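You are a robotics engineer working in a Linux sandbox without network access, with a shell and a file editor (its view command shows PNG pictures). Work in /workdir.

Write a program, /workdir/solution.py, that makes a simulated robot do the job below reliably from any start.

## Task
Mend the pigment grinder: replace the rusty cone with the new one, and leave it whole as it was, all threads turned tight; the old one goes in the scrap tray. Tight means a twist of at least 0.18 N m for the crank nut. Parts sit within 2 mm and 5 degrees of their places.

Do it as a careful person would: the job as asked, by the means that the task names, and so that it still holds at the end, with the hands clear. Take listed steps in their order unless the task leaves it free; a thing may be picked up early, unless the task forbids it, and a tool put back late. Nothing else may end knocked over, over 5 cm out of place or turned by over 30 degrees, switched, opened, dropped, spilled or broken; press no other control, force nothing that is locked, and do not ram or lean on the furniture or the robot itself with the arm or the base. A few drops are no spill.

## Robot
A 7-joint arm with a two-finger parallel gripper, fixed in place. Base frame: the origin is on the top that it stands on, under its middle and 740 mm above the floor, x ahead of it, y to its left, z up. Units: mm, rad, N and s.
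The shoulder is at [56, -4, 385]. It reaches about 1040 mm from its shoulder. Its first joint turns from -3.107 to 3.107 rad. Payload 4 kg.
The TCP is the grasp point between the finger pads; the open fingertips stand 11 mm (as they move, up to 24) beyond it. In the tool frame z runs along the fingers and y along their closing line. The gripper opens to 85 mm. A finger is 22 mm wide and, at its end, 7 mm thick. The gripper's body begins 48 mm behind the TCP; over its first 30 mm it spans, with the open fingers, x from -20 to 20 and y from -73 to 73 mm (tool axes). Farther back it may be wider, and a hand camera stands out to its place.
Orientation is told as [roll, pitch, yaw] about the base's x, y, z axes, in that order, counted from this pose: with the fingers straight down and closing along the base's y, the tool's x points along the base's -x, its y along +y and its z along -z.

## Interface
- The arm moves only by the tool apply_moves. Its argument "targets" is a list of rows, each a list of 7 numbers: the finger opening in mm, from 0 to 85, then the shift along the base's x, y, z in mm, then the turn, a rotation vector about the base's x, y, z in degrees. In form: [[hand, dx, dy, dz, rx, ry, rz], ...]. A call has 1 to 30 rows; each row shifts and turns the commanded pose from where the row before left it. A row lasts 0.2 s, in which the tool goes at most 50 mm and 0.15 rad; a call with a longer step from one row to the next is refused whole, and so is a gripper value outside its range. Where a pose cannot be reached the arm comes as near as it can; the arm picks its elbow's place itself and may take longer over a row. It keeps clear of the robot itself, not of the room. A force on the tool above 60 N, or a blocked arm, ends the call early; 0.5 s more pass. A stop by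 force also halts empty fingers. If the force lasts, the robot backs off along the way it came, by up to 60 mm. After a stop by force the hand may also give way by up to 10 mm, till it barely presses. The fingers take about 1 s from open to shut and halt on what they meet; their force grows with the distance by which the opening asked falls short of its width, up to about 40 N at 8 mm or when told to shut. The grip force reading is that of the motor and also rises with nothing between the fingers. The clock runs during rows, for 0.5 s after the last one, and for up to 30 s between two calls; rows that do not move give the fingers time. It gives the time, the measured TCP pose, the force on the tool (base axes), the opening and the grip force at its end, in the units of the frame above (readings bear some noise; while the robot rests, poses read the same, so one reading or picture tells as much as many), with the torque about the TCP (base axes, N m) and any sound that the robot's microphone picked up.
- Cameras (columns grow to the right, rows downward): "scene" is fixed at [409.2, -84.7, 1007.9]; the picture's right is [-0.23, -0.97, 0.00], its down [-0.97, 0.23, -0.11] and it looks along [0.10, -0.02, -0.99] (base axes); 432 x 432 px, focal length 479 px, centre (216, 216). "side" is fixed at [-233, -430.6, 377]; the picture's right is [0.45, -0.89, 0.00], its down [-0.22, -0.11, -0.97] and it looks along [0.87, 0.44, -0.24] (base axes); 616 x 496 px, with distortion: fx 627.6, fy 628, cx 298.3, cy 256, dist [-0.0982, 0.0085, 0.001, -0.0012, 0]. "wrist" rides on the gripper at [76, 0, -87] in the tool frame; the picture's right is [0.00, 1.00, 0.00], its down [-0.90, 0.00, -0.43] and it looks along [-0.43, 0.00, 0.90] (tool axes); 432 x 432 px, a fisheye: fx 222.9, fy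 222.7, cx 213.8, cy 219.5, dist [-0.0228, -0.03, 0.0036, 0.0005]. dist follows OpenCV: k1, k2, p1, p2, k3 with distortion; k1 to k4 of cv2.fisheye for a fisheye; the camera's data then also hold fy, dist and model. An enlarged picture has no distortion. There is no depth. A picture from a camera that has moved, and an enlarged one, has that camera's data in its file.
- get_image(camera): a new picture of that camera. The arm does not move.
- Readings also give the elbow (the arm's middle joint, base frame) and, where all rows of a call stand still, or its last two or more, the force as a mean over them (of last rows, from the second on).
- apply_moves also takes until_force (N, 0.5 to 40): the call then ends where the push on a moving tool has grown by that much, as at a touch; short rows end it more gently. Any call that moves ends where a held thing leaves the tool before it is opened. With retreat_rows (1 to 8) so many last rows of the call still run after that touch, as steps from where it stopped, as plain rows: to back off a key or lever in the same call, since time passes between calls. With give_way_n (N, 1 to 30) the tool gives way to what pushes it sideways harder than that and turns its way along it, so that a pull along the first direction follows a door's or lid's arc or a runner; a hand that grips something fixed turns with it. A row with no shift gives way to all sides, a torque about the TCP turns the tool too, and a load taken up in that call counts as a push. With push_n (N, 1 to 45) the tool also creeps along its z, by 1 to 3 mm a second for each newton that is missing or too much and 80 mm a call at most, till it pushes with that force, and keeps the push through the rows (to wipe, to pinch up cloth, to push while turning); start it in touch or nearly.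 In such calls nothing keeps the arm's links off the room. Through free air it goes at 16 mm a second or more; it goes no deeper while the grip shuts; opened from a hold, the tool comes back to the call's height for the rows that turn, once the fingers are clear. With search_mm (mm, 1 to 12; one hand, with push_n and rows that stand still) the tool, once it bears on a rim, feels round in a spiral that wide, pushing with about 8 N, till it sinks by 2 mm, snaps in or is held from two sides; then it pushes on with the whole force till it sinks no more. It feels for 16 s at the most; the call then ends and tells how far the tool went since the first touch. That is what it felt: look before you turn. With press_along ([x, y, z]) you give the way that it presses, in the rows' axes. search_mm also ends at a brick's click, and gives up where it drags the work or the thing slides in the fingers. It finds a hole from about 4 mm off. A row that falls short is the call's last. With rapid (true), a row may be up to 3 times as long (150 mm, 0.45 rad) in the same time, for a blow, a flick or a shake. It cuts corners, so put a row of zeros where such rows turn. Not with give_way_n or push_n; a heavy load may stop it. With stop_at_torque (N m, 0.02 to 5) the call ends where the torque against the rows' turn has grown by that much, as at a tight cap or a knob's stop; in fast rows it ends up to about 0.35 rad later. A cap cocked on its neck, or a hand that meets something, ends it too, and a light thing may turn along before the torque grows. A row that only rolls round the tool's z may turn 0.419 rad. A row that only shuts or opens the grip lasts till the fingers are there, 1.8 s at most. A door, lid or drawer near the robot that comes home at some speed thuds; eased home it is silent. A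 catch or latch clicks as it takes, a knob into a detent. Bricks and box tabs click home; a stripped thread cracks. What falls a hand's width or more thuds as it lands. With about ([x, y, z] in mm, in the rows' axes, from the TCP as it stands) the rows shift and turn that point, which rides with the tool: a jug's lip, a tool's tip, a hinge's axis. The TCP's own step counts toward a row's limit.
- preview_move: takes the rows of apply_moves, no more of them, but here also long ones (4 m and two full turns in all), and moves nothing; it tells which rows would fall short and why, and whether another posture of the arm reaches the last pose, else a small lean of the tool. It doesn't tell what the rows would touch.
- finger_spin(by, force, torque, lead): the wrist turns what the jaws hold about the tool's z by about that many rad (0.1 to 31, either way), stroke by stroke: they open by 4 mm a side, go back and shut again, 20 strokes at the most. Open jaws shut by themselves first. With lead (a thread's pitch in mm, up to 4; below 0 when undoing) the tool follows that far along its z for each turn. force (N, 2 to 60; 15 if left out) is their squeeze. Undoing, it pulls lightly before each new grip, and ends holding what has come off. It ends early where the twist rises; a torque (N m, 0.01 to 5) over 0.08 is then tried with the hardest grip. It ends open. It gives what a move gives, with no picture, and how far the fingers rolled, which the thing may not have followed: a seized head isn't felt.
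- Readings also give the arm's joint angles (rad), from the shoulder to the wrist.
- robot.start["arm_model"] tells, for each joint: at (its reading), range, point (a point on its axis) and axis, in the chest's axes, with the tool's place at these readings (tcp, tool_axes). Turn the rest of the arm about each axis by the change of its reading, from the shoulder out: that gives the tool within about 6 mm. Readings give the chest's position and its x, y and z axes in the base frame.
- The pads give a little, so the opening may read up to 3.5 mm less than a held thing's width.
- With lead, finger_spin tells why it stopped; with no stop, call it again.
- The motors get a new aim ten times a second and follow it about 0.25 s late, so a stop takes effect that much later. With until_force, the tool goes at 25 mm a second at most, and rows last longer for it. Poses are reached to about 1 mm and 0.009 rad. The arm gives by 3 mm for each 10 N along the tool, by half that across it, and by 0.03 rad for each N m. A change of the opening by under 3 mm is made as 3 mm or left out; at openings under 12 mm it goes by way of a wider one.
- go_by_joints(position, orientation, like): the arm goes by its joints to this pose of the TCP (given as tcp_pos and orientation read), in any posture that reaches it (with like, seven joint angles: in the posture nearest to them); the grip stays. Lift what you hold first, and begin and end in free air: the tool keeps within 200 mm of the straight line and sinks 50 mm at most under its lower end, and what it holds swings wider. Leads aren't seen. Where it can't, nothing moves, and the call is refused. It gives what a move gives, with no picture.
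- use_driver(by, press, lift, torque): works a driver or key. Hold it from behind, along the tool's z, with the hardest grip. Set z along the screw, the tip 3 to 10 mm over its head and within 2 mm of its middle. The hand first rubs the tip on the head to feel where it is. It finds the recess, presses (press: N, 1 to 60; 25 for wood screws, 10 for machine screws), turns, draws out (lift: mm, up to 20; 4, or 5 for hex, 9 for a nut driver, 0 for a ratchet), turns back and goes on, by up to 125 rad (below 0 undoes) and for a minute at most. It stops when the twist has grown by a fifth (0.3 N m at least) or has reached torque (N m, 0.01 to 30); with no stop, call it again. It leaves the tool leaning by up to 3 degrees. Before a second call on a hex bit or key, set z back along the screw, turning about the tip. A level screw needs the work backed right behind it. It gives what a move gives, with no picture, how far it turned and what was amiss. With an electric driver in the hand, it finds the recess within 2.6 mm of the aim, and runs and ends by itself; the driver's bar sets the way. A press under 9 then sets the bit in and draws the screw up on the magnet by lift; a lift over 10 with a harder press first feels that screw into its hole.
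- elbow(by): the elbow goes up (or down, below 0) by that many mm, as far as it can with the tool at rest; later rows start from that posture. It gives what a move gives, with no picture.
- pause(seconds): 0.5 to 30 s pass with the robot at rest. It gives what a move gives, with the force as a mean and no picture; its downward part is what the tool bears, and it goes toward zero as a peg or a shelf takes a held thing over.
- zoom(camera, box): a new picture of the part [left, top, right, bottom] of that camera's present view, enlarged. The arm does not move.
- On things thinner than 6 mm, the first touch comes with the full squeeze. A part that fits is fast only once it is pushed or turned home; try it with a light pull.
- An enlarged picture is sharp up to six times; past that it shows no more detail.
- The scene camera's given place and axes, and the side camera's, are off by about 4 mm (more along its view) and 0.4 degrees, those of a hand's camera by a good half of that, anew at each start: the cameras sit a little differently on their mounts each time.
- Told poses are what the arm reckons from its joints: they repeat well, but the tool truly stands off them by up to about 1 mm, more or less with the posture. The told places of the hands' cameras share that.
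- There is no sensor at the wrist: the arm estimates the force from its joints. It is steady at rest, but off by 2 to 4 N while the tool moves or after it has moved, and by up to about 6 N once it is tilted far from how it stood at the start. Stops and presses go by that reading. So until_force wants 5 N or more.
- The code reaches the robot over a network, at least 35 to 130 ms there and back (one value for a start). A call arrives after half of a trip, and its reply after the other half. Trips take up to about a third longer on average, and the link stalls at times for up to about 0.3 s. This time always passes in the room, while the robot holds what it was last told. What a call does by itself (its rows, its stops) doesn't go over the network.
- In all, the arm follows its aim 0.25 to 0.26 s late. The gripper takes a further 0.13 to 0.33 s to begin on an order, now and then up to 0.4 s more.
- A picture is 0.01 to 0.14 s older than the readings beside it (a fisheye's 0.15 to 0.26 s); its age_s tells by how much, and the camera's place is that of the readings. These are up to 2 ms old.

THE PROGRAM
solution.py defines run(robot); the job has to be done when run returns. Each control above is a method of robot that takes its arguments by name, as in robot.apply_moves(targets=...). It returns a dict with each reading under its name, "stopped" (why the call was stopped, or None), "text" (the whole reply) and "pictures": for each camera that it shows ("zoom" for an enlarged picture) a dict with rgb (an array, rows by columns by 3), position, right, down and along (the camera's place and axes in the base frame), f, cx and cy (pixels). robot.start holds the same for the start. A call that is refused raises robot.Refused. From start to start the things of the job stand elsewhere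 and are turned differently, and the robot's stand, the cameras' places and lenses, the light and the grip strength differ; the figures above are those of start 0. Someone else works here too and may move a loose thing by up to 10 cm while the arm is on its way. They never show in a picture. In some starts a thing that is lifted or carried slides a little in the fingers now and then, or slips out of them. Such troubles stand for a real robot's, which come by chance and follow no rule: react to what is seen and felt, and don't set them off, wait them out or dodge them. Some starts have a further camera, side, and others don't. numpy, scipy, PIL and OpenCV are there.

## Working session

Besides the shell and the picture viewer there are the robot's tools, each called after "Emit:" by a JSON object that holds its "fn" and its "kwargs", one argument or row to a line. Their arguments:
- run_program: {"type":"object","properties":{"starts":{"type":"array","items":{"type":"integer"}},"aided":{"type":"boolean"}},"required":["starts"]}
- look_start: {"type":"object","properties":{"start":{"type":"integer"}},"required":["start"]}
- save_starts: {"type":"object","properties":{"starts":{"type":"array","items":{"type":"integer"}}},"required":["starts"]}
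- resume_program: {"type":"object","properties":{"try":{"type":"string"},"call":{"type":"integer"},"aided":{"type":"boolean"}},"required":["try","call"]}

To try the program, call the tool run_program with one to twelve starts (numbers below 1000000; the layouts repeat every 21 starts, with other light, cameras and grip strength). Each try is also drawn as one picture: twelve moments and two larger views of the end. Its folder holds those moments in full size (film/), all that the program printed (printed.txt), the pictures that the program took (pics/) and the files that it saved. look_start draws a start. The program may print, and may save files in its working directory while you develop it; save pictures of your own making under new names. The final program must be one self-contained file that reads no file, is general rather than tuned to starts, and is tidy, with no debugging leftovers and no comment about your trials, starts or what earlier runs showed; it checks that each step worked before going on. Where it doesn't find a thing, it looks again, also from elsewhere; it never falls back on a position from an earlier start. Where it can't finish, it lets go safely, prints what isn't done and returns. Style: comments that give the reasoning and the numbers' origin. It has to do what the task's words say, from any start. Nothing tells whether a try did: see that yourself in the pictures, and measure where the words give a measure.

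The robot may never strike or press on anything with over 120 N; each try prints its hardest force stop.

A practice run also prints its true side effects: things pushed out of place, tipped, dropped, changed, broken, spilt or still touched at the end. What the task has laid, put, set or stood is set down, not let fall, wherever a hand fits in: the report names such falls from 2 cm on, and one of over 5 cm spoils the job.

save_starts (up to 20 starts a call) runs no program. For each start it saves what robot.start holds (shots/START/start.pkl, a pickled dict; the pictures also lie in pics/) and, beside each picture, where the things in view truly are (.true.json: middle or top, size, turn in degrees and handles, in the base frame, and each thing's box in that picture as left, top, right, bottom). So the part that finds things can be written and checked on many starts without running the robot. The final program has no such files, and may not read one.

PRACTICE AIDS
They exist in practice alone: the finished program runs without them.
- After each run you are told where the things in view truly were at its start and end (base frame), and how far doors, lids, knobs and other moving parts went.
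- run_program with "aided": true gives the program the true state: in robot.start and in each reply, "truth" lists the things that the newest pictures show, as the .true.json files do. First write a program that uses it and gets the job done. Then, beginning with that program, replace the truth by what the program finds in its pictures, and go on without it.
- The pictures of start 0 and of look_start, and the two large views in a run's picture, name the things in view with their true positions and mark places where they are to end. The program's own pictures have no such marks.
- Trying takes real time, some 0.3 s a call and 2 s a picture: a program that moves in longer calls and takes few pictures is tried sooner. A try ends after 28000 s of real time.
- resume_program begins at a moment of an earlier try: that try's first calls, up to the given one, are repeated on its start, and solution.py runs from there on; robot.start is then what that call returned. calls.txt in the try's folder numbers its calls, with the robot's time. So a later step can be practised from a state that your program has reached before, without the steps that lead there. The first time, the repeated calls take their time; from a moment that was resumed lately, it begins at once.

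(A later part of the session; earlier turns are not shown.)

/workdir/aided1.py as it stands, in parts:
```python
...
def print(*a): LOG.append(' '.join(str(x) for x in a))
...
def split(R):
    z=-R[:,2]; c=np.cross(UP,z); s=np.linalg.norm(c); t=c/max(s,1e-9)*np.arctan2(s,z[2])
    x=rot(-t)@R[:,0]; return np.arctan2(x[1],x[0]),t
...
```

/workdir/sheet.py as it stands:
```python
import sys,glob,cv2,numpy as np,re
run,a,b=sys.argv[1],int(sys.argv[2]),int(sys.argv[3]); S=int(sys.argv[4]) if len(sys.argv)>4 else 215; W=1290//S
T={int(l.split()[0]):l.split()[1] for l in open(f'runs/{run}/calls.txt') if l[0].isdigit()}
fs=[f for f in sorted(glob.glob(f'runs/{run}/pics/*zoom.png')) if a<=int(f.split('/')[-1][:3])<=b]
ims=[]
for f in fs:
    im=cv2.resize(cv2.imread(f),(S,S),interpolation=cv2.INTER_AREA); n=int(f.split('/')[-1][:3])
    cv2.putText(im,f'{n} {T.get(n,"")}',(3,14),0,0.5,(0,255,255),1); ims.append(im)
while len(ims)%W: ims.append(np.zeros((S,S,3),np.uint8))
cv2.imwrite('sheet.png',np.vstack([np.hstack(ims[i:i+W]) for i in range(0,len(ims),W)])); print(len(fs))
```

```bash
cd /workdir; sed -n 1120,1690p solution.py
```

```text
            discs.append((self.board, 70))  # it is 80 mm square, and under or beside the cone
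        if self.hopper in self.stack and ignore is not self.hopper:
            discs += [(spot, 45) for spot in self.kept_free]
        for part in self.parts:
            if part is not ignore and part not in self.stack and not part.lost:
                discs.append((part.foot, part.radius))
                if part.lever is not None:
                    discs += [(part.foot + part.axes[:, 0] * x, 12) for x in (KNOB / 2, KNOB)]
        return np.min([length((points - at) * FLAT) - radius for at, radius in discs], 0)

    def gap_to_stack(self, points):
        """The same for what is as high as the spindle: the parts round it, and the crank's knob."""
        gap = length((points - self.spindle) * FLAT) - 34
        knob = length((points - self.spindle - self.crank.axes[:, 0] * KNOB) * FLAT) - 12
        return np.minimum(gap, knob) if self.crank in self.stack else gap

    def room(self, part, feet, heading, opening):
        """The least gap that the open hand keeps to anything, round this part at these places."""
        ahead, side = way(heading), way(heading + np.pi / 2)
        # Discs that cover the gripper's body and the camera; only tall things reach up to them.
        upper = [(feet + ahead * x + side * y, size)
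                 for x, y, size in ((0, 0, 62), (0, 50, 28), (0, -50, 28), (75, 0, 45))]
        gaps = [self.gap_to_stack(disc) - size for disc, size in upper]
        # The leaflet leans back from its foot, which leaves more room at their height.
        gaps += [self.bench.inset(disc) + 55 - size for disc, size in upper]
        for finger in feet + side * (opening / 2 + 4), feet - side * (opening / 2 + 4):
            gaps += [self.gap_to_things(finger, part) - 12, self.bench.clearance(finger) - 10]
        return np.min(gaps, 0)

    def places_for(self, part):
        """Feet on bare bench that the arm can bring this part to."""
        arm, bench = self.arm, self.bench
        feet = bench.cells[::2, ::2].reshape(-1, 3)
        feet = feet[(bench.clearance(feet) > part.radius) & (arm.radius(feet) > WRIST_REACH[0] + 15)
                    & (arm.radius(feet) < WRIST_REACH[1] - 15)]
        # The way there must not lead over the leaflet.
        between = self.spindle + np.linspace(0.3, 1, 8)[:, None, None] * (feet - self.spindle)
        feet = feet[bench.inset(between).min(0) > part.radius]
        for spot in self.bad_spots:
            feet = feet[length((feet - spot) * FLAT) > 45]
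        if not len(feet):
            raise Failure(f'there is no room on the bench for the {part.name}')
        return feet

    def free_spot(self, part):
        """The foot and heading at which to lay a part: roomy first, then near the grinder."""
        arm, bench, feet = self.arm, self.bench, self.places_for(part)
        heading = arm.azimuth(feet)
        gaps = [self.room(part, feet, heading, part.opening)]
        ahead = 0 if part.lever is None else way(heading + arm.twist())
        for at in feet, feet + ahead * KNOB / 2, feet + ahead * KNOB:
            gaps += [bench.clearance(at) - part.radius, self.gap_to_things(at, part) - part.radius]
        gaps = np.min(gaps, 0)
        if gaps.max() < 3:
            raise Failure(f'there is no room on the bench for the {part.name}')
        best = (np.minimum(gaps, 30) - 0.03 * length(feet - self.spindle)).argmax()
        return feet[best], heading[best]

    def gap_in_air(self, points, ignore):
        """How far these points keep from the low things, from the leaflet, and from the stack,
        with 14 mm to spare: a touch there would unhook its parts."""
        heights = points[..., 2]
        low = np.minimum(self.gap_to_things(points, ignore), self.bench.clearance(points))
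        return np.min([np.maximum(self.gap_to_stack(points), heights - 137) - 14,
                       np.maximum(low, heights - self.hopper.top),
                       self.bench.inset(points) + 0.36 * heights], 0)  # it leans back 96 in 265

    def leaning_spot(self, part, stance):
        """The foot at which the hand has room to lean like this, and its axes turned to suit."""
        arm, feet = self.arm, self.places_for(part)
        reach = part.opening / 2 + part.push + 4
        hand = np.array([(0, reach, 0, 12), (0, -reach, 0, 12), *HAND])
        circle = way(np.arange(6.0)) * part.radius
        stances, room = turn(np.arange(0, 2 * np.pi, 0.2)[:, None] * UP) @ stance, []
        for axes in stances:
            balls = feet + (hand[:, :3] @ axes.T + UP * part.pinch)[:, None]
            hull = (part.hull[::12] - UP * part.pinch) @ (axes @ arm.grasp[1]).T
            # Once let go, it settles towards the side to which the hand leans.
            hull = np.vstack([hull, circle, circle - axes[:, 2] * part.radius]) * FLAT
            wrist = feet - axes[:, 2] * (WRIST + PAD_END)
            swing = abs(wrap(yaw_of(axes) - arm.azimuth(feet)))  # the lean adds to the last joint's
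            room.append(np.min([*self.gap_in_air(balls, part) - hand[:, 3:],
                                *self.gap_in_air(feet + hull[:, None], part) - 5,
                                100 * (1.8 - swing),
                                self.bench.inset(feet) - 40,  # it has to be taken up again
                                self.bench.inset(wrist) - 70,  # with the forearm's end
                                arm.radius(wrist) - WRIST_REACH[0],
                                WRIST_REACH[1] - arm.radius(wrist)], 0))
        if np.max(room) < -20:  # the discs round the things on the bench are that generous
            raise Failure(f'there is no room on the bench to stand the {part.name} up')
        merit = np.minimum(room, 25) - 0.02 * length(feet - self.spindle)
        stance, foot = np.unravel_index(merit.argmax(), merit.shape)
        return feet[foot], stances[stance]

    def approach(self, part):
        """The tool's axes and opening for taking a part: along its axis, turned to where there is
        room, and with the fingers less wide where there is little."""
        arm = self.arm
        azimuth = arm.azimuth(part.foot)
        tilt = arm.lean(part.foot, tilt_of(part.axes[:, 2]))
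        if part.lever is not None:  # the fingers go on either side of the crank's arm
            swings = wrap(yaw_of(part.axes) - azimuth + np.array([0, np.pi]))
        elif part in self.stack or length(tilt - tilt_of(part.axes[:, 2])) > 0.03:
            swings = np.zeros(1)  # flat pads allow a lean only about their closing line
        else:
            swings = np.arange(-2.5, 2.6, 0.25)
        for opening in part.opening, part.width + 9:
            gaps = np.minimum(self.room(part, part.foot, azimuth + swings, opening), 15)
            if part in self.stack or gaps.max() > 0:
                break
        best = (gaps * (part not in self.stack) - 2 * abs(swings)).argmax()
        return tool_axes(azimuth + swings[best], tilt), opening

    # ----- handling

    def pick(self, part):
        """Take a part, looking again at each stage of the way down: it may have been moved."""
        arm = self.arm
        if arm.held is part:
            return
        if part.lost:
            self.find(part)
        if part in self.stack:
            self.hover_over_grinder()
        axes, opening = self.approach(part)
        arm.opening = opening

        def grip_point():
            return part.foot + part.axes[:, 2] * part.pinch - axes[:, 2] * PAD_END

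        clear = part.top - part.pinch + 5  # from here up the fingertips are over the part
        for stage, lift in enumerate((clear + 35, clear + 6, 0)):
            was = part.foot
            place = grip_point() - axes[:, 2] * lift
            if stage == 0:
                arrived = self.travel(place, axes)
            else:
                arrived = arm.move(place, step=5, settle=True, until_force=12)
            seen = self.sight(part)
            if not seen or (stage and length(part.foot - was) > 3) or not arrived:
                if not seen:
                    self.lose(part)
                arm.move(arm.aim - axes[:, 2] * 30)
                raise Mishap(f"the {part.name} isn't where it was" if arrived else
                             f"the hand can't get at the {part.name}")
        self.grip(part)
        self.take_up(part)

    def grip(self, part):
        arm, opening = self.arm, self.arm.opening
        arm.fingers(max(part.width - 12, 0))  # 8 mm short of the width gives the full squeeze
        if abs(arm.gap - part.width + 1) > 3:
            arm.fingers(opening)
            self.lose(part)
            raise Mishap(f"the fingers didn't close on the {part.name}")

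    def take_up(self, part):
        """Measure the gripped part while its height is still known, and lift it clear."""
        arm = self.arm
        self.sight(part, 3)
        arm.hold(part)
        if part in self.stack:
            self.stack.remove(part)
        self.rise()

    def hover_over_grinder(self):
        """Measure the spindle's place from close by, in the posture that will work on it."""
        arm = self.arm
        heading = arm.azimuth(self.spindle)
        height = TRAVEL_HEIGHT + (arm.held.top if arm.held else 0)
        self.travel(self.spindle - way(heading) * 40 + UP * height, tool_axes(heading))
        if not self.sight_grinder(arm.look(self.spindle + 105 * UP, 55)):
            self.follow_grinder()

    def follow_grinder(self):
        """Find the grinder anew. If it has been turned, the parts' directions turn with it."""
        self.find_grinder([self.spindle] + list(self.search_places(self.spindle)))
        view = self.look_down(self.spindle + 30 * UP, 100, 260)
        axes = self.sight_base(view, yaw_of(self.base_axes) + np.arange(-0.78, 0.78, 0.02))
        change = axes @ self.base_axes.T
        if abs(yaw_of(change)) > 0.05:  # less is the error of measuring
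            self.base_axes = axes
            for part in self.parts:
                part.home += yaw_of(change)
                part.axes = change @ part.axes if part in self.stack else part.axes
        raise Mishap("the grinder isn't where it was")

    def upright_axes(self, heading):
        """The tool's axes at about this heading with which the held part is upright."""
        axes = tool_axes(heading)
        return turn(-tilt_of(axes @ self.arm.grasp[1][:, 2])) @ axes

    def lower(self, foot):
        """Lower the held part till it bears, and tell how far above this place that is."""
        arm = self.arm
        for force in (TOUCH, TOUCH + 3):  # the first stop may be no more than a wrong reading
            touched = not arm.carry(foot - 7 * UP, step=2.5, until_force=force)
            above = arm.carried()[0][2] - foot[2]
            if above < 1.5:
                break
        if touched and above > 3:  # it may have slid down in the fingers
            self.sight_held()
        return arm.carried()[0][2] - foot[2] if touched else -np.inf

    def release(self):
        arm, part = self.arm, self.arm.held
        part.foot, part.axes = arm.carried()
        arm.held = None
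        arm.fingers(part.opening)
        arm.move(arm.aim - arm.aim_axes[:, 2] * 50, settle=True)

    def set_down(self, foot, axes):
        """Set the held part down on a level surface and check that it stands there."""
        arm, part = self.arm, self.arm.held
        self.rise()
        arm.carry(foot * FLAT + UP * CARRY_HEIGHT, axes)
        arm.carry(foot + 40 * UP, settle=True)
        self.sight_held()
        arm.carry(foot + 6 * UP, step=5, until_force=TOUCH)
        if abs(self.lower(foot)) > 4:
            self.bad_spots.append(foot)
            raise Mishap(f"the {part.name} didn't come to bear where it should")
        self.release()
        part.foot, part.axes = part.foot * FLAT + UP * foot[2], turn(UP * yaw_of(part.axes))
        part.lost = not self.sight(part)

    # ----- standing a part up

    def stand_up(self, part, pose):
        """Bring a part from this pose to a better one, in which it has to be found anew."""
        try:
            if isinstance(pose, Fallen):
                self.take_fallen(pose)
            else:
                self.pick(pose)
            if pose.roll.any() or pose.push:
                if length(pose.roll) > LEAN:
                    self.grip_leaning(pose)
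                self.roll_over(pose)
            else:  # the crank may have been propped up; on free bench it can be pushed over
                self.lay_on_back(pose)
        finally:
            part.foot = pose.foot
        if not pose.roll.any() and not pose.push:
            self.seek_fallen(part, self.look_down(pose.middle(), 150), pose.foot)
        raise Mishap(f'the {part.name} had fallen over')

    def lay_on_back(self, crank):
        """Hub and knob both bear when its arm rises by 0.24."""
        foot, heading = self.free_spot(crank)
        slope = turn(-0.24 * way(heading + self.arm.twist() + np.pi / 2))
        self.set_down(foot + 2 * UP, slope @ self.upright_axes(heading))

    def take_fallen(self, part):
        arm = self.arm
        axes, arm.opening = self.approach(part)
        place = part.foot + UP * part.pinch - axes[:, 2] * PAD_END
        if self.travel(place - axes[:, 2] * TRAVEL_HEIGHT, axes):
            arm.move(place, step=5, settle=True, until_force=12)  # it may lie close to something
        if length(arm.position - place) > 6:
            arm.move(arm.aim - axes[:, 2] * 30)
            raise Mishap(f"the hand can't get at the {part.name}")
        self.grip(part)
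        arm.hold(part)
        if part.name == 'hopper':  # it could be stood on either end
            top = arm.axes[:, 0] * (1 if self.faces_chamfer(part.middle()) else -1)
            part.roll *= np.sign(top @ part.axes[:, 0])
        self.rise()

    def faces_chamfer(self, middle):
        """Whether the lying hopper turns its top to the camera: only that is chamfered inside."""
        axes = self.arm.axes @ turn([0, np.pi / 2, 0])
        end = middle + axes[:, 2] * self.hopper.top / 2
        view = self.arm.look(end, 38)
        scores = []
        for inner in [rim(0, 25), rim(-1, 24)], [rim(0, 24)]:
            shape = np.vstack([rim(0, 27), rim(-1, 28, NEAR), *inner])
            pose = refine([view], shape, best_place(view, shape, end, axes, 4), axes, 2, 0.03)
            scores.append(view.match(shape, *pose)[0])
        return scores[0] > scores[1]

    def lean_over(self, foot, axes):
        """The hand leans and rights itself high up. Low down the wrist is nearly straight, so the
        arm would swing its elbow out instead. It goes gently: a round knob is a poor hold."""
        arm, level = self.arm, tool_axes(yaw_of(axes))
        self.rise()
        arm.move(foot + UP * arm.aim[2], level, step=20)
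        for height, stance in (LEAN_HEIGHT, level), (LEAN_HEIGHT, axes), (75, axes):
            arm.move(foot + UP * height - stance[:, 2] * PAD_END, stance, step=20)

    def straighten(self):
        self.rise(LEAN_HEIGHT)
        self.arm.move(self.arm.aim, tool_axes(yaw_of(self.arm.aim_axes)))

    def grip_leaning(self, part):
        """A roll longer than the hand can lean starts from a lean the other way, camera up."""
        arm = self.arm
        foot, axes = self.leaning_spot(part, tool_axes(0, [0, LEAN - length(part.roll), 0]))
        heading = yaw_of(axes)  # the part's x has to point against it
        turned = 0 if part.lever is None else np.pi - arm.twist()
        arm.carry(foot + UP * CARRY_HEIGHT, self.upright_axes(heading + turned))
        arm.carry(foot + 40 * UP)
        arm.carry(foot + 6 * UP, step=5, until_force=TOUCH)
        self.lower(foot)
        self.release()
        part.foot, part.axes = foot, turn(UP * (heading + np.pi))
        self.lean_over(foot, axes)
        # The lower half of the pads bears, which keeps the fingers' corners off the bench.
        place = foot + UP * (part.pinch + 7) - axes @ [-3, 0, PAD_END - 4]
        arm.move(place, step=4, settle=True, until_force=12)
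        try:
            if length(arm.position - place) > 6:
                self.bad_spots.append(foot)
                raise Mishap(f"the leaning hand can't get at the {part.name}")
            self.grip(part)
            arm.hold(part)
        finally:
            self.straighten()

    def roll_over(self, part):
        """Take a part to free bench, turn it past its balance and let it settle."""
        arm = self.arm
        part.foot, leaning = self.leaning_spot(part, turn(part.roll) @ arm.grasp[1].T)
        self.lean_over(part.foot, leaning)
        at, axes = arm.carried()
        lowest = at[2] + (part.hull @ axes[2]).min()
        arm.move(arm.aim - UP * (lowest - 1), step=4, until_force=TOUCH)
        arm.held = None
        arm.fingers(part.opening)
        arm.move(arm.aim + arm.aim_axes[:, 1] * part.push, step=4, until_force=12)
        self.straighten()

    # ----- taking apart and putting together

    def park(self, part):
        if part is self.nut and part in self.stack:
            self.unscrew()
        self.pick(part)
        foot, heading = self.free_spot(part)
        self.set_down(foot, self.upright_axes(heading))

    def scrap(self):
        arm = self.arm
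        self.pick(self.rusty)
        view = self.look_down(self.tray - way(arm.azimuth(self.tray)) * 10, 170, 230)
        tray = blue_tray(view, self.tray, 160)
        if tray is None:
            self.find_tray()
        else:
            self.tray = tray
        floor = self.tray + 4 * UP
        self.set_down(floor, tool_axes(arm.azimuth(floor), arm.lean(floor)))
        if not self.rusty.lost:
            view = arm.look(self.rusty.middle(), 60)
            if within(view.colours(self.rusty.foot + rim(0, 27)[:, :3]), BLUE).mean() > 0.4:
                return
        raise Mishap("the rusty cone isn't in the tray")

    def bring_over_spindle(self, heading=None):
        """Hold the part upright 5 mm over the spindle: at this heading, or as it used to point."""
        arm = self.arm

        def axes():
            return self.upright_axes(arm.held.home - arm.twist() if heading is None else heading)

        self.rise()
        arm.carry(self.spindle + UP * CARRY_HEIGHT, axes(), settle=True)
        # The part hides the tip from here, but enough shows to tell that the grinder has stayed.
        view = arm.look(self.spindle + 40 * UP, 90)
        shape = np.vstack([BASE, self.stack_shape()])
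        if length(best_place(view, shape, self.spindle, self.base_axes, 15) - self.spindle) > 3:
            self.follow_grinder()
        self.sight_held()
        arm.carry(self.spindle + UP * (SPINDLE_TOP + 10), axes(), step=8)
        arm.carry(self.spindle + UP * (SPINDLE_TOP + 5), settle=True)

    def line_up_hopper(self):
        """The recess forgives 1.5 mm and has no lead-in. In one picture, and at nearly one height,
        its rim and the hopper's edge can be lined up free of the camera's and the arm's errors."""
        arm = self.arm
        edge = rim(1, 28, NEAR, 96)
        mouth = np.vstack([rim(RECESS_TOP, radius, NEAR, 96) for radius in (29.5, 33.2)])
        arm.carry(self.spindle + UP * (RECESS_TOP + 4), step=5, settle=True, until_force=10)
        for _ in range(5):  # the joints stick, so a move ends up to 1 mm off
            view = arm.look(self.spindle + UP * (RECESS_TOP + 10), 44)
            here = locate(view, edge, *arm.carried(), 1.6)
            miss = (locate(view, mouth, self.spindle, UPRIGHT, 1.6) - here) * FLAT
            if length(miss) < 0.7:
                break
            arm.move(arm.aim + miss * 0.8, settle=True)

    def push_past(self, height):
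        """Lower the held part to this height; if it bears on a rim, feel round for the way in."""
        arm = self.arm
        arm.move(arm.aim + UP * (height - arm.carried()[0][2]), step=2, until_force=TOUCH)
        if arm.carried()[0][2] > height + 1.5:
            still = [(arm.aim, arm.aim_axes)] * 3
            arm.follow(still, push_n=10, search_mm=4, press_along=[0, 0, -1])
        if arm.carried()[0][2] > height + 2:
            self.sight_held()  # the search may have gone in with the part slid down in the fingers
        if arm.carried()[0][2] > height + 2:
            raise Mishap(f"the {arm.held.name} won't go on")

    def fit(self, part):
        arm = self.arm
        if part.lost:
            self.find(part)
        self.hover_over_grinder()
        self.pick(part)
        # Only the crank's direction shows, and the new cone never had one.
        self.bring_over_spindle(None if part is self.crank else arm.azimuth(self.spindle))
        if part is self.hopper:  # it clears the spindle and the cone
            self.line_up_hopper()
            self.push_past(part.seat + 2)
        else:
            self.push_past(SPINDLE_TOP - 7)
        foot = arm.carried()[0] * FLAT + UP * part.seat
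        if arm.carried()[0][2] > part.seat + 8:
            arm.carry(foot + 6 * UP, step=5, until_force=12)
        if abs(self.lower(foot)) > 3:
            raise Mishap(f"the {part.name} doesn't reach its seat")
        self.release()
        self.stack.append(part)
        part.level = part.seat
        part.foot, part.axes = self.spindle + UP * part.seat, turn(UP * yaw_of(part.axes))
        if not self.sight(part) or length((part.foot - self.spindle) * FLAT) > 2.5:
            self.lose(part)
            raise Mishap(f"the {part.name} doesn't sit in its place")
        turned = abs(wrap(yaw_of(part.axes) - part.home))
        if part is self.crank and turned > 0.045:  # half of the 5 degrees allowed
            raise Mishap('the crank points another way than it did')

    # ----- the thread

    def turn_nut(self, sense):
        """One stroke, with the wrist wound up for it first: 1 undoes and -1 screws down."""
        arm, nut = self.arm, self.nut
        arm.fingers(nut.width + 8)
        heading = arm.azimuth(self.spindle)
        wound = wrap(yaw_of(arm.aim_axes) - heading)
        arm.move(self.spindle + UP * (nut.level + nut.pinch + PAD_END), tool_axes(heading + wound))
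        if abs(sense * STROKE / 2 + wound) > 0.01:
            arm.roll(-sense * STROKE / 2 - wound, self.spindle)
        arm.fingers(nut.width - 12)
        if abs(arm.gap - nut.width + 1) > 3:
            arm.fingers(nut.opening)
            raise Mishap("the fingers didn't close on the nut")
        arm.roll(sense * STROKE, self.spindle, sense * RISE)
        nut.level = np.clip(nut.level + sense * RISE, nut.seat, NUT_FREE)

    def nut_is_loose(self):
        """Pull by 3 mm. A thread that holds bends the arm by that much with under 10 N."""
        arm = self.arm
        start, before = arm.aim, arm.position[2]
        arm.move(start + 3 * UP)
        loose = arm.position[2] - before > 1.6
        if not loose:
            arm.move(start)
        return loose

    def reach_for_nut(self, sense):
        arm, nut = self.arm, self.nut
        arm.opening = nut.opening
        heading = arm.azimuth(self.spindle) - sense * STROKE / 2
        self.travel(self.spindle + UP * 180, tool_axes(heading))
        was = self.spindle
        if not self.sight_grinder(arm.look(self.spindle + 120 * UP, 50)):
            self.follow_grinder()
        if length(self.spindle - was) < 1.5:  # the place from five sides beats that from one
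            self.spindle = was
        arm.move(self.spindle + UP * (nut.level + nut.pinch + PAD_END), step=5, until_force=12)

    def unscrew(self):
        arm, nut = self.arm, self.nut
        self.reach_for_nut(1)
        for _ in range(16):  # the thread is 8 mm long, which takes ten
            self.turn_nut(1)
            if nut.level > NUT_FREE - 2 and self.nut_is_loose():
                nut.foot = arm.position - UP * (nut.pinch + PAD_END)
                return self.take_up(nut)
        arm.fingers(nut.opening)
        raise Failure("the nut won't come off")

    def start_thread(self):
        arm, nut = self.arm, self.nut
        self.hover_over_grinder()
        self.pick(nut)
        self.bring_over_spindle(arm.azimuth(self.spindle) + STROKE / 2)
        arm.move(arm.aim - 13 * UP, step=1.5, until_force=6)
        if arm.carried()[0][2] > NUT_FREE + 2.5:  # it may have slid down in the fingers
            self.sight_held()
        # A push alone may make the thread catch, so a nut is given up only if it is loose.
        if abs(arm.carried()[0][2] - NUT_FREE) > 3 and self.nut_is_loose():
            raise Mishap("the nut doesn't sit on the spindle's tip")
        arm.move(arm.aim * FLAT + UP * (arm.position[2] - 1.5))  # 5 N
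        arm.roll(-STROKE, arm.carried()[0], -RISE)
        arm.move(arm.position + UP)
        if self.nut_is_loose():
            raise Mishap("the nut's thread didn't catch")
        arm.held, nut.level = None, NUT_FREE - RISE / 2
        self.stack.append(nut)

    def screw_on(self):
        arm, nut = self.arm, self.nut
        if nut.lost:
            self.find(nut)
        if nut in self.stack and nut.level < NUT_FREE:
            self.reach_for_nut(-1)
        else:
            self.start_thread()
        while nut.level > nut.seat + RISE:
            self.turn_nut(-1)
        # One stop may be a wrong reading, so it has to come twice more on the spot. Weak
        # fingers slip before the full torque, and get a smaller margin.
        stops = 0
        for torque in [TIGHT] * 6 + [0.8 * TIGHT] * 6:
            turned, stopped = arm.tighten(2 * np.pi, PITCH, torque)
            stops = stopped * (stops + 1 if turned < 0.4 else 1)
            if stops == 3:
                break
        else:
            raise Failure("the nut doesn't get tight")
        nut.level = nut.seat
        arm.fingers(nut.opening)
        self.rise()
        self.inspect()

    def inspect(self):
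        """A nut that is tight but stands high has caught askew, and has to come off again."""
        nut = self.nut
        nut.foot, nut.axes = self.spindle + UP * nut.seat, UPRIGHT
        if measure(self.close_views(nut), nut) < GOOD_MATCH - 0.15:
            raise Mishap("the nut can't be made out")
        if nut.foot[2] > nut.seat + 3:
            nut.level = min(nut.foot[2], NUT_FREE)
            self.unscrew()
            raise Mishap("the nut got tight before it was down")

    def clear_away(self):
        """Leave nothing in the hand, and the hand well clear of the work."""
        part = self.arm.held
        try:
            if part is not None:
                foot, heading = self.free_spot(part)
                self.set_down(foot, self.upright_axes(heading))
        except (Mishap, Failure):
            if self.arm.held:
                self.lower(self.arm.carried()[0] * FLAT)
                self.release()
        if self.arm.opening < 30:
            self.arm.fingers(50)
        self.rise(280)


def run(robot):
    job = Job(robot)
    steps = job.steps()
    try:
        while steps:
            job.attempt(steps[0][1])
            steps.pop(0)
    except (Failure, robot.Refused) as reason:
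        print(f'Stopped: {reason}. Not done: {"; ".join(name for name, _ in steps)}.')
    try:
        job.attempt(job.clear_away)
    except (Failure, robot.Refused) as reason:
        print(f"The hand couldn't be taken clear: {reason}.")
```

View /workdir/runs/054_start89/film.png

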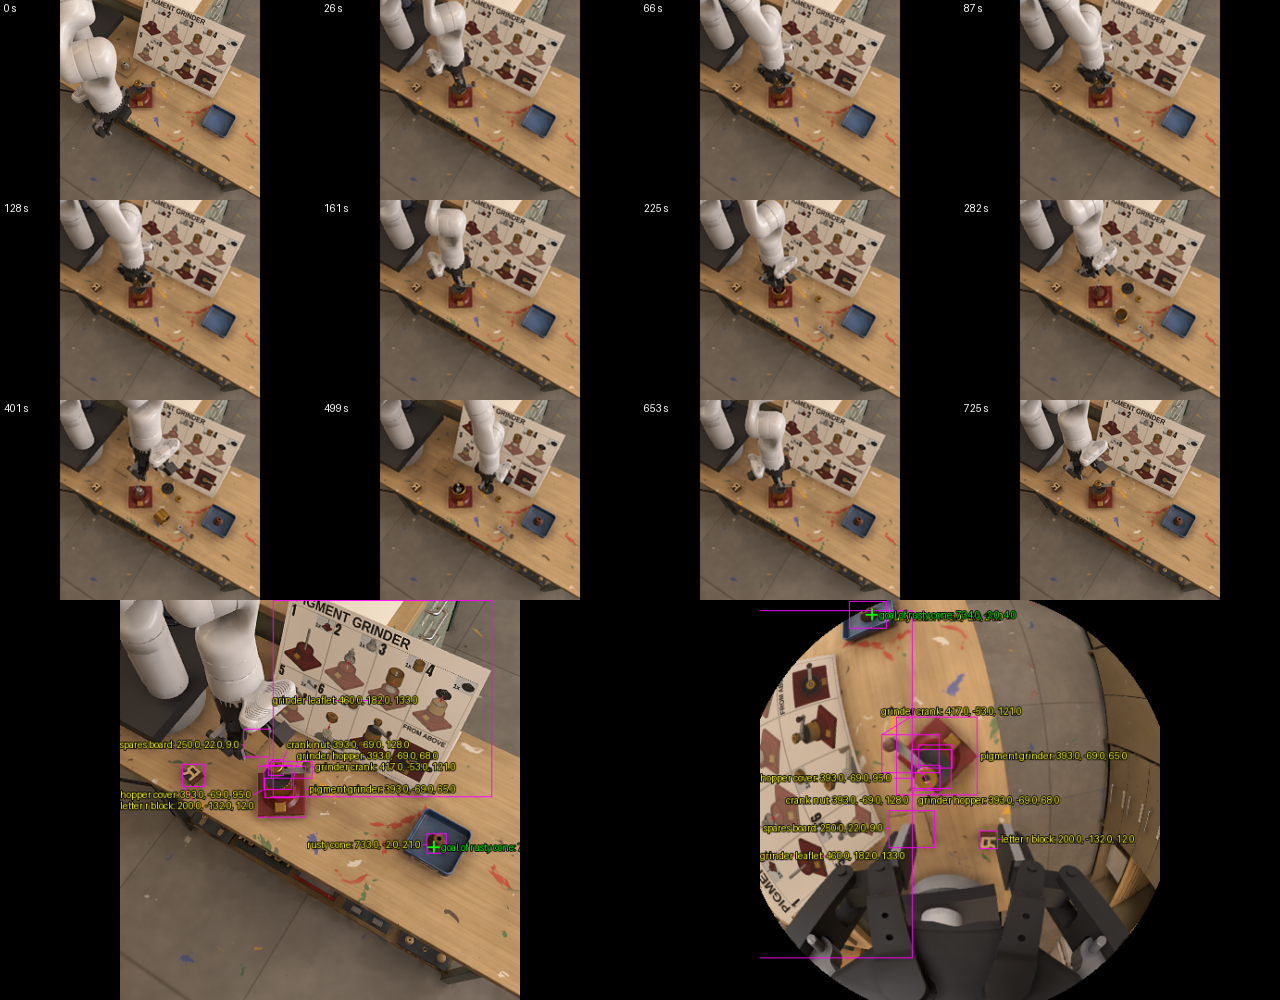

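```bash
cd /workdir; python - <<'E'
import difflib
def seq(s): 
    L=[l.split() for l in open(f'runs/054_start{s}/calls.txt') if l[0].isdigit()]
    return [l[3] for l in L], L
ref,_=seq(95)
for s in range(86,98):
    a,L=seq(s)
    sm=difflib.SequenceMatcher(None,ref,a,autojunk=False)
    out=[]
    for op,i1,i2,j1,j2 in sm.get_opcodes():
        if op!='equal' and (j2-j1)-(i2-i1)>=3: out.append((j1+1,j2,L[j1][1]))
    print(s,len(a),out)
E
grep -v "apply_moves$\|zoom$" runs/054_start89/calls.txt | head -20
```

```text
86 375 [(245, 248, '370.5')]
87 375 [(245, 248, '358.2')]
88 371 []
89 446 [(187, 206, '282.6'), (256, 306, '369.6'), (311, 314, '479.1')]
90 392 [(287, 306, '427.0')]
91 374 []
92 391 [(39, 45, '64.7'), (276, 290, '434.1')]
93 372 []
94 370 []
95 370 []
96 394 [(188, 207, '287.2')]
97 392 [(309, 325, '461.0')]
436 689.9 s finger_spin
437 702.4 s finger_spin
438 715.0 s finger_spin
```

```bash
cd /workdir; python sheet.py 054_start89 175 215 184; cp sheet.png s89a.png; python sheet.py 054_start89 245 320 184; cp sheet.png s89b.png; python sheet.py 054_start90 272 312 184; cp sheet.png s90.png; python sheet.py 054_start92 30 48 184; cp sheet.png s92a.png; python sheet.py 054_start92 262 300 184; cp sheet.png s92b.png; python sheet.py 054_start96 178 215 184; cp sheet.png s96.png; python sheet.py 054_start97 295 335 184; cp sheet.png s97.png
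python - <<'E'
import cv2,numpy as np
def st(names,out):
    ims=[]
    for n in names:
        im=cv2.imread(n); bar=np.full((22,im.shape[1],3),255,np.uint8); cv2.putText(bar,n,(4,16),0,0.55,(0,0,0),1); ims+= [bar,im]
    cv2.imwrite(out,np.vstack(ims))
st(['s89a.png','s89b.png'],'A.png'); st(['s90.png','s92a.png','s92b.png'],'B.png'); st(['s96.png','s97.png'],'C.png')
E
```

```text
12
22
13
6
13
12
14
```

View /workdir/A.png

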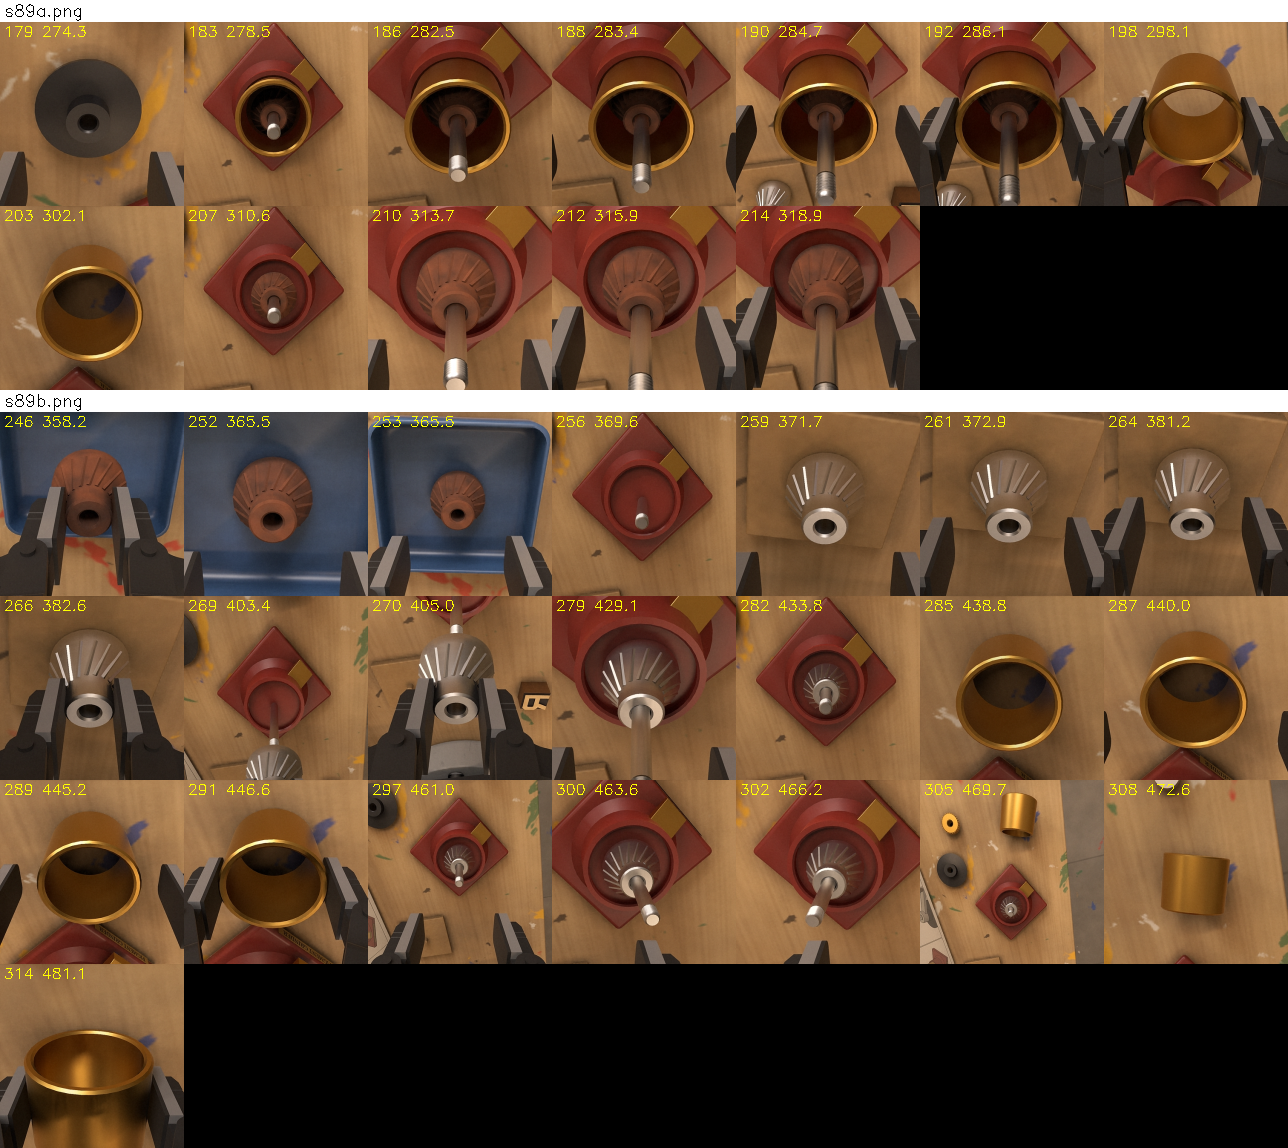

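View /workdir/B.png

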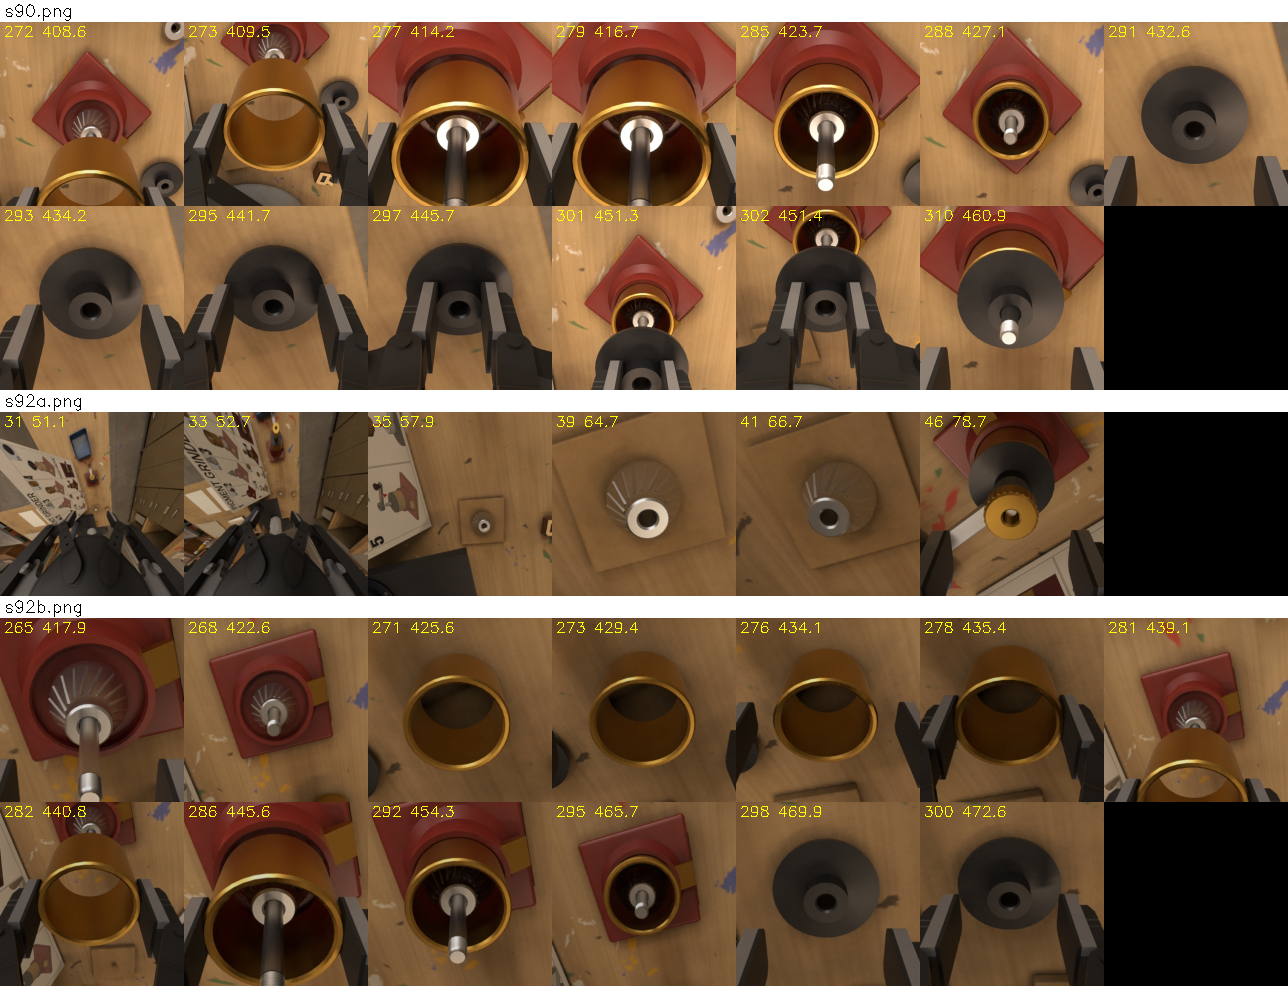

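View /workdir/C.png

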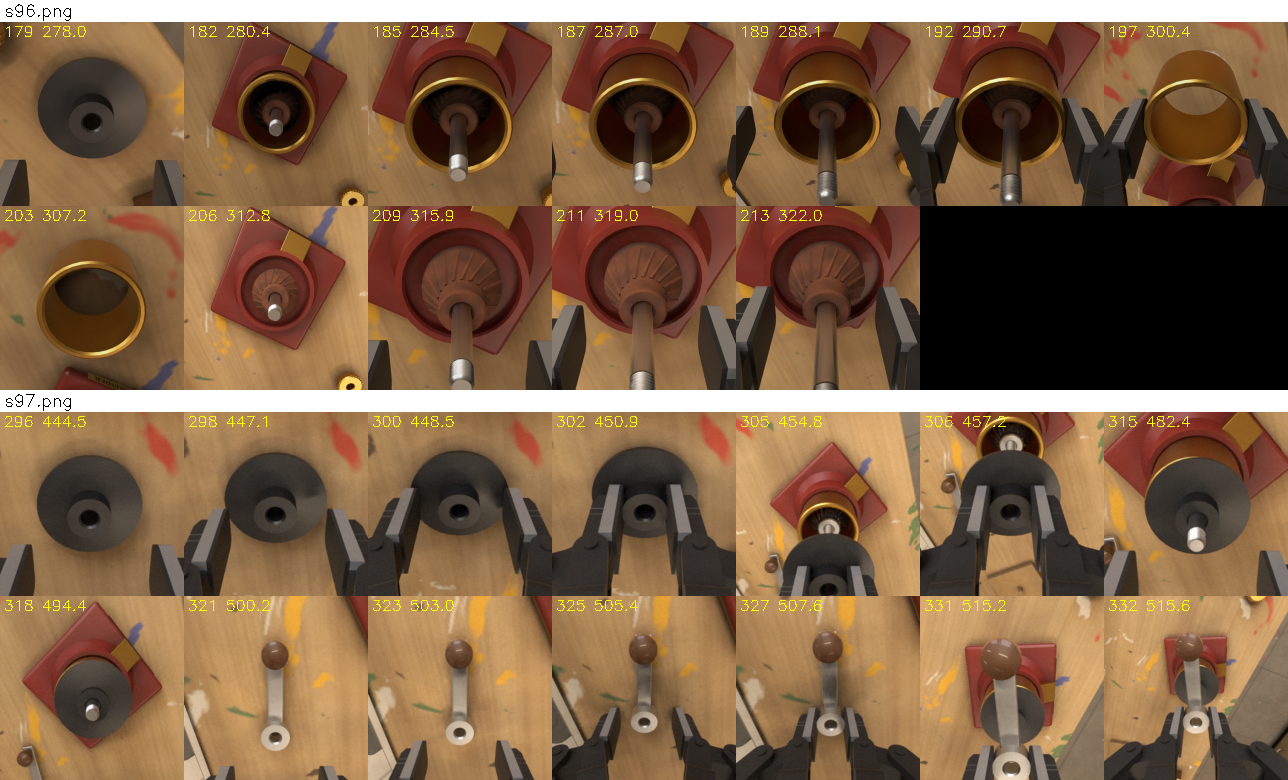

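```bash
cd /workdir; for s in 90 92 96 97; do python sheet.py 054_start$s 100 400 107; cp sheet.png s$s.png; done; python sheet.py 054_start89 214 248 161; cp sheet.png s89c.png; python sheet.py 054_start89 312 446 107; cp sheet.png s89d.png
python - <<'E'
import cv2,numpy as np
def st(names,out):
    ims=[]
    for n in names:
        im=cv2.imread(n); im=np.pad(im,((0,0),(0,1290-im.shape[1]),(0,0))); bar=np.full((22,im.shape[1],3),255,np.uint8); cv2.putText(bar,n,(4,16),0,0.55,(0,0,0),1); ims+= [bar,im]
    cv2.imwrite(out,np.vstack(ims))
st(['s89c.png','s89d.png'],'A.png'); st(['s90.png'],'B.png'); st(['s92.png'],'C.png'); st(['s96.png'],'D.png'); st(['s97.png'],'E.png')
E
```

```text
82
78
83
82
12
39
```

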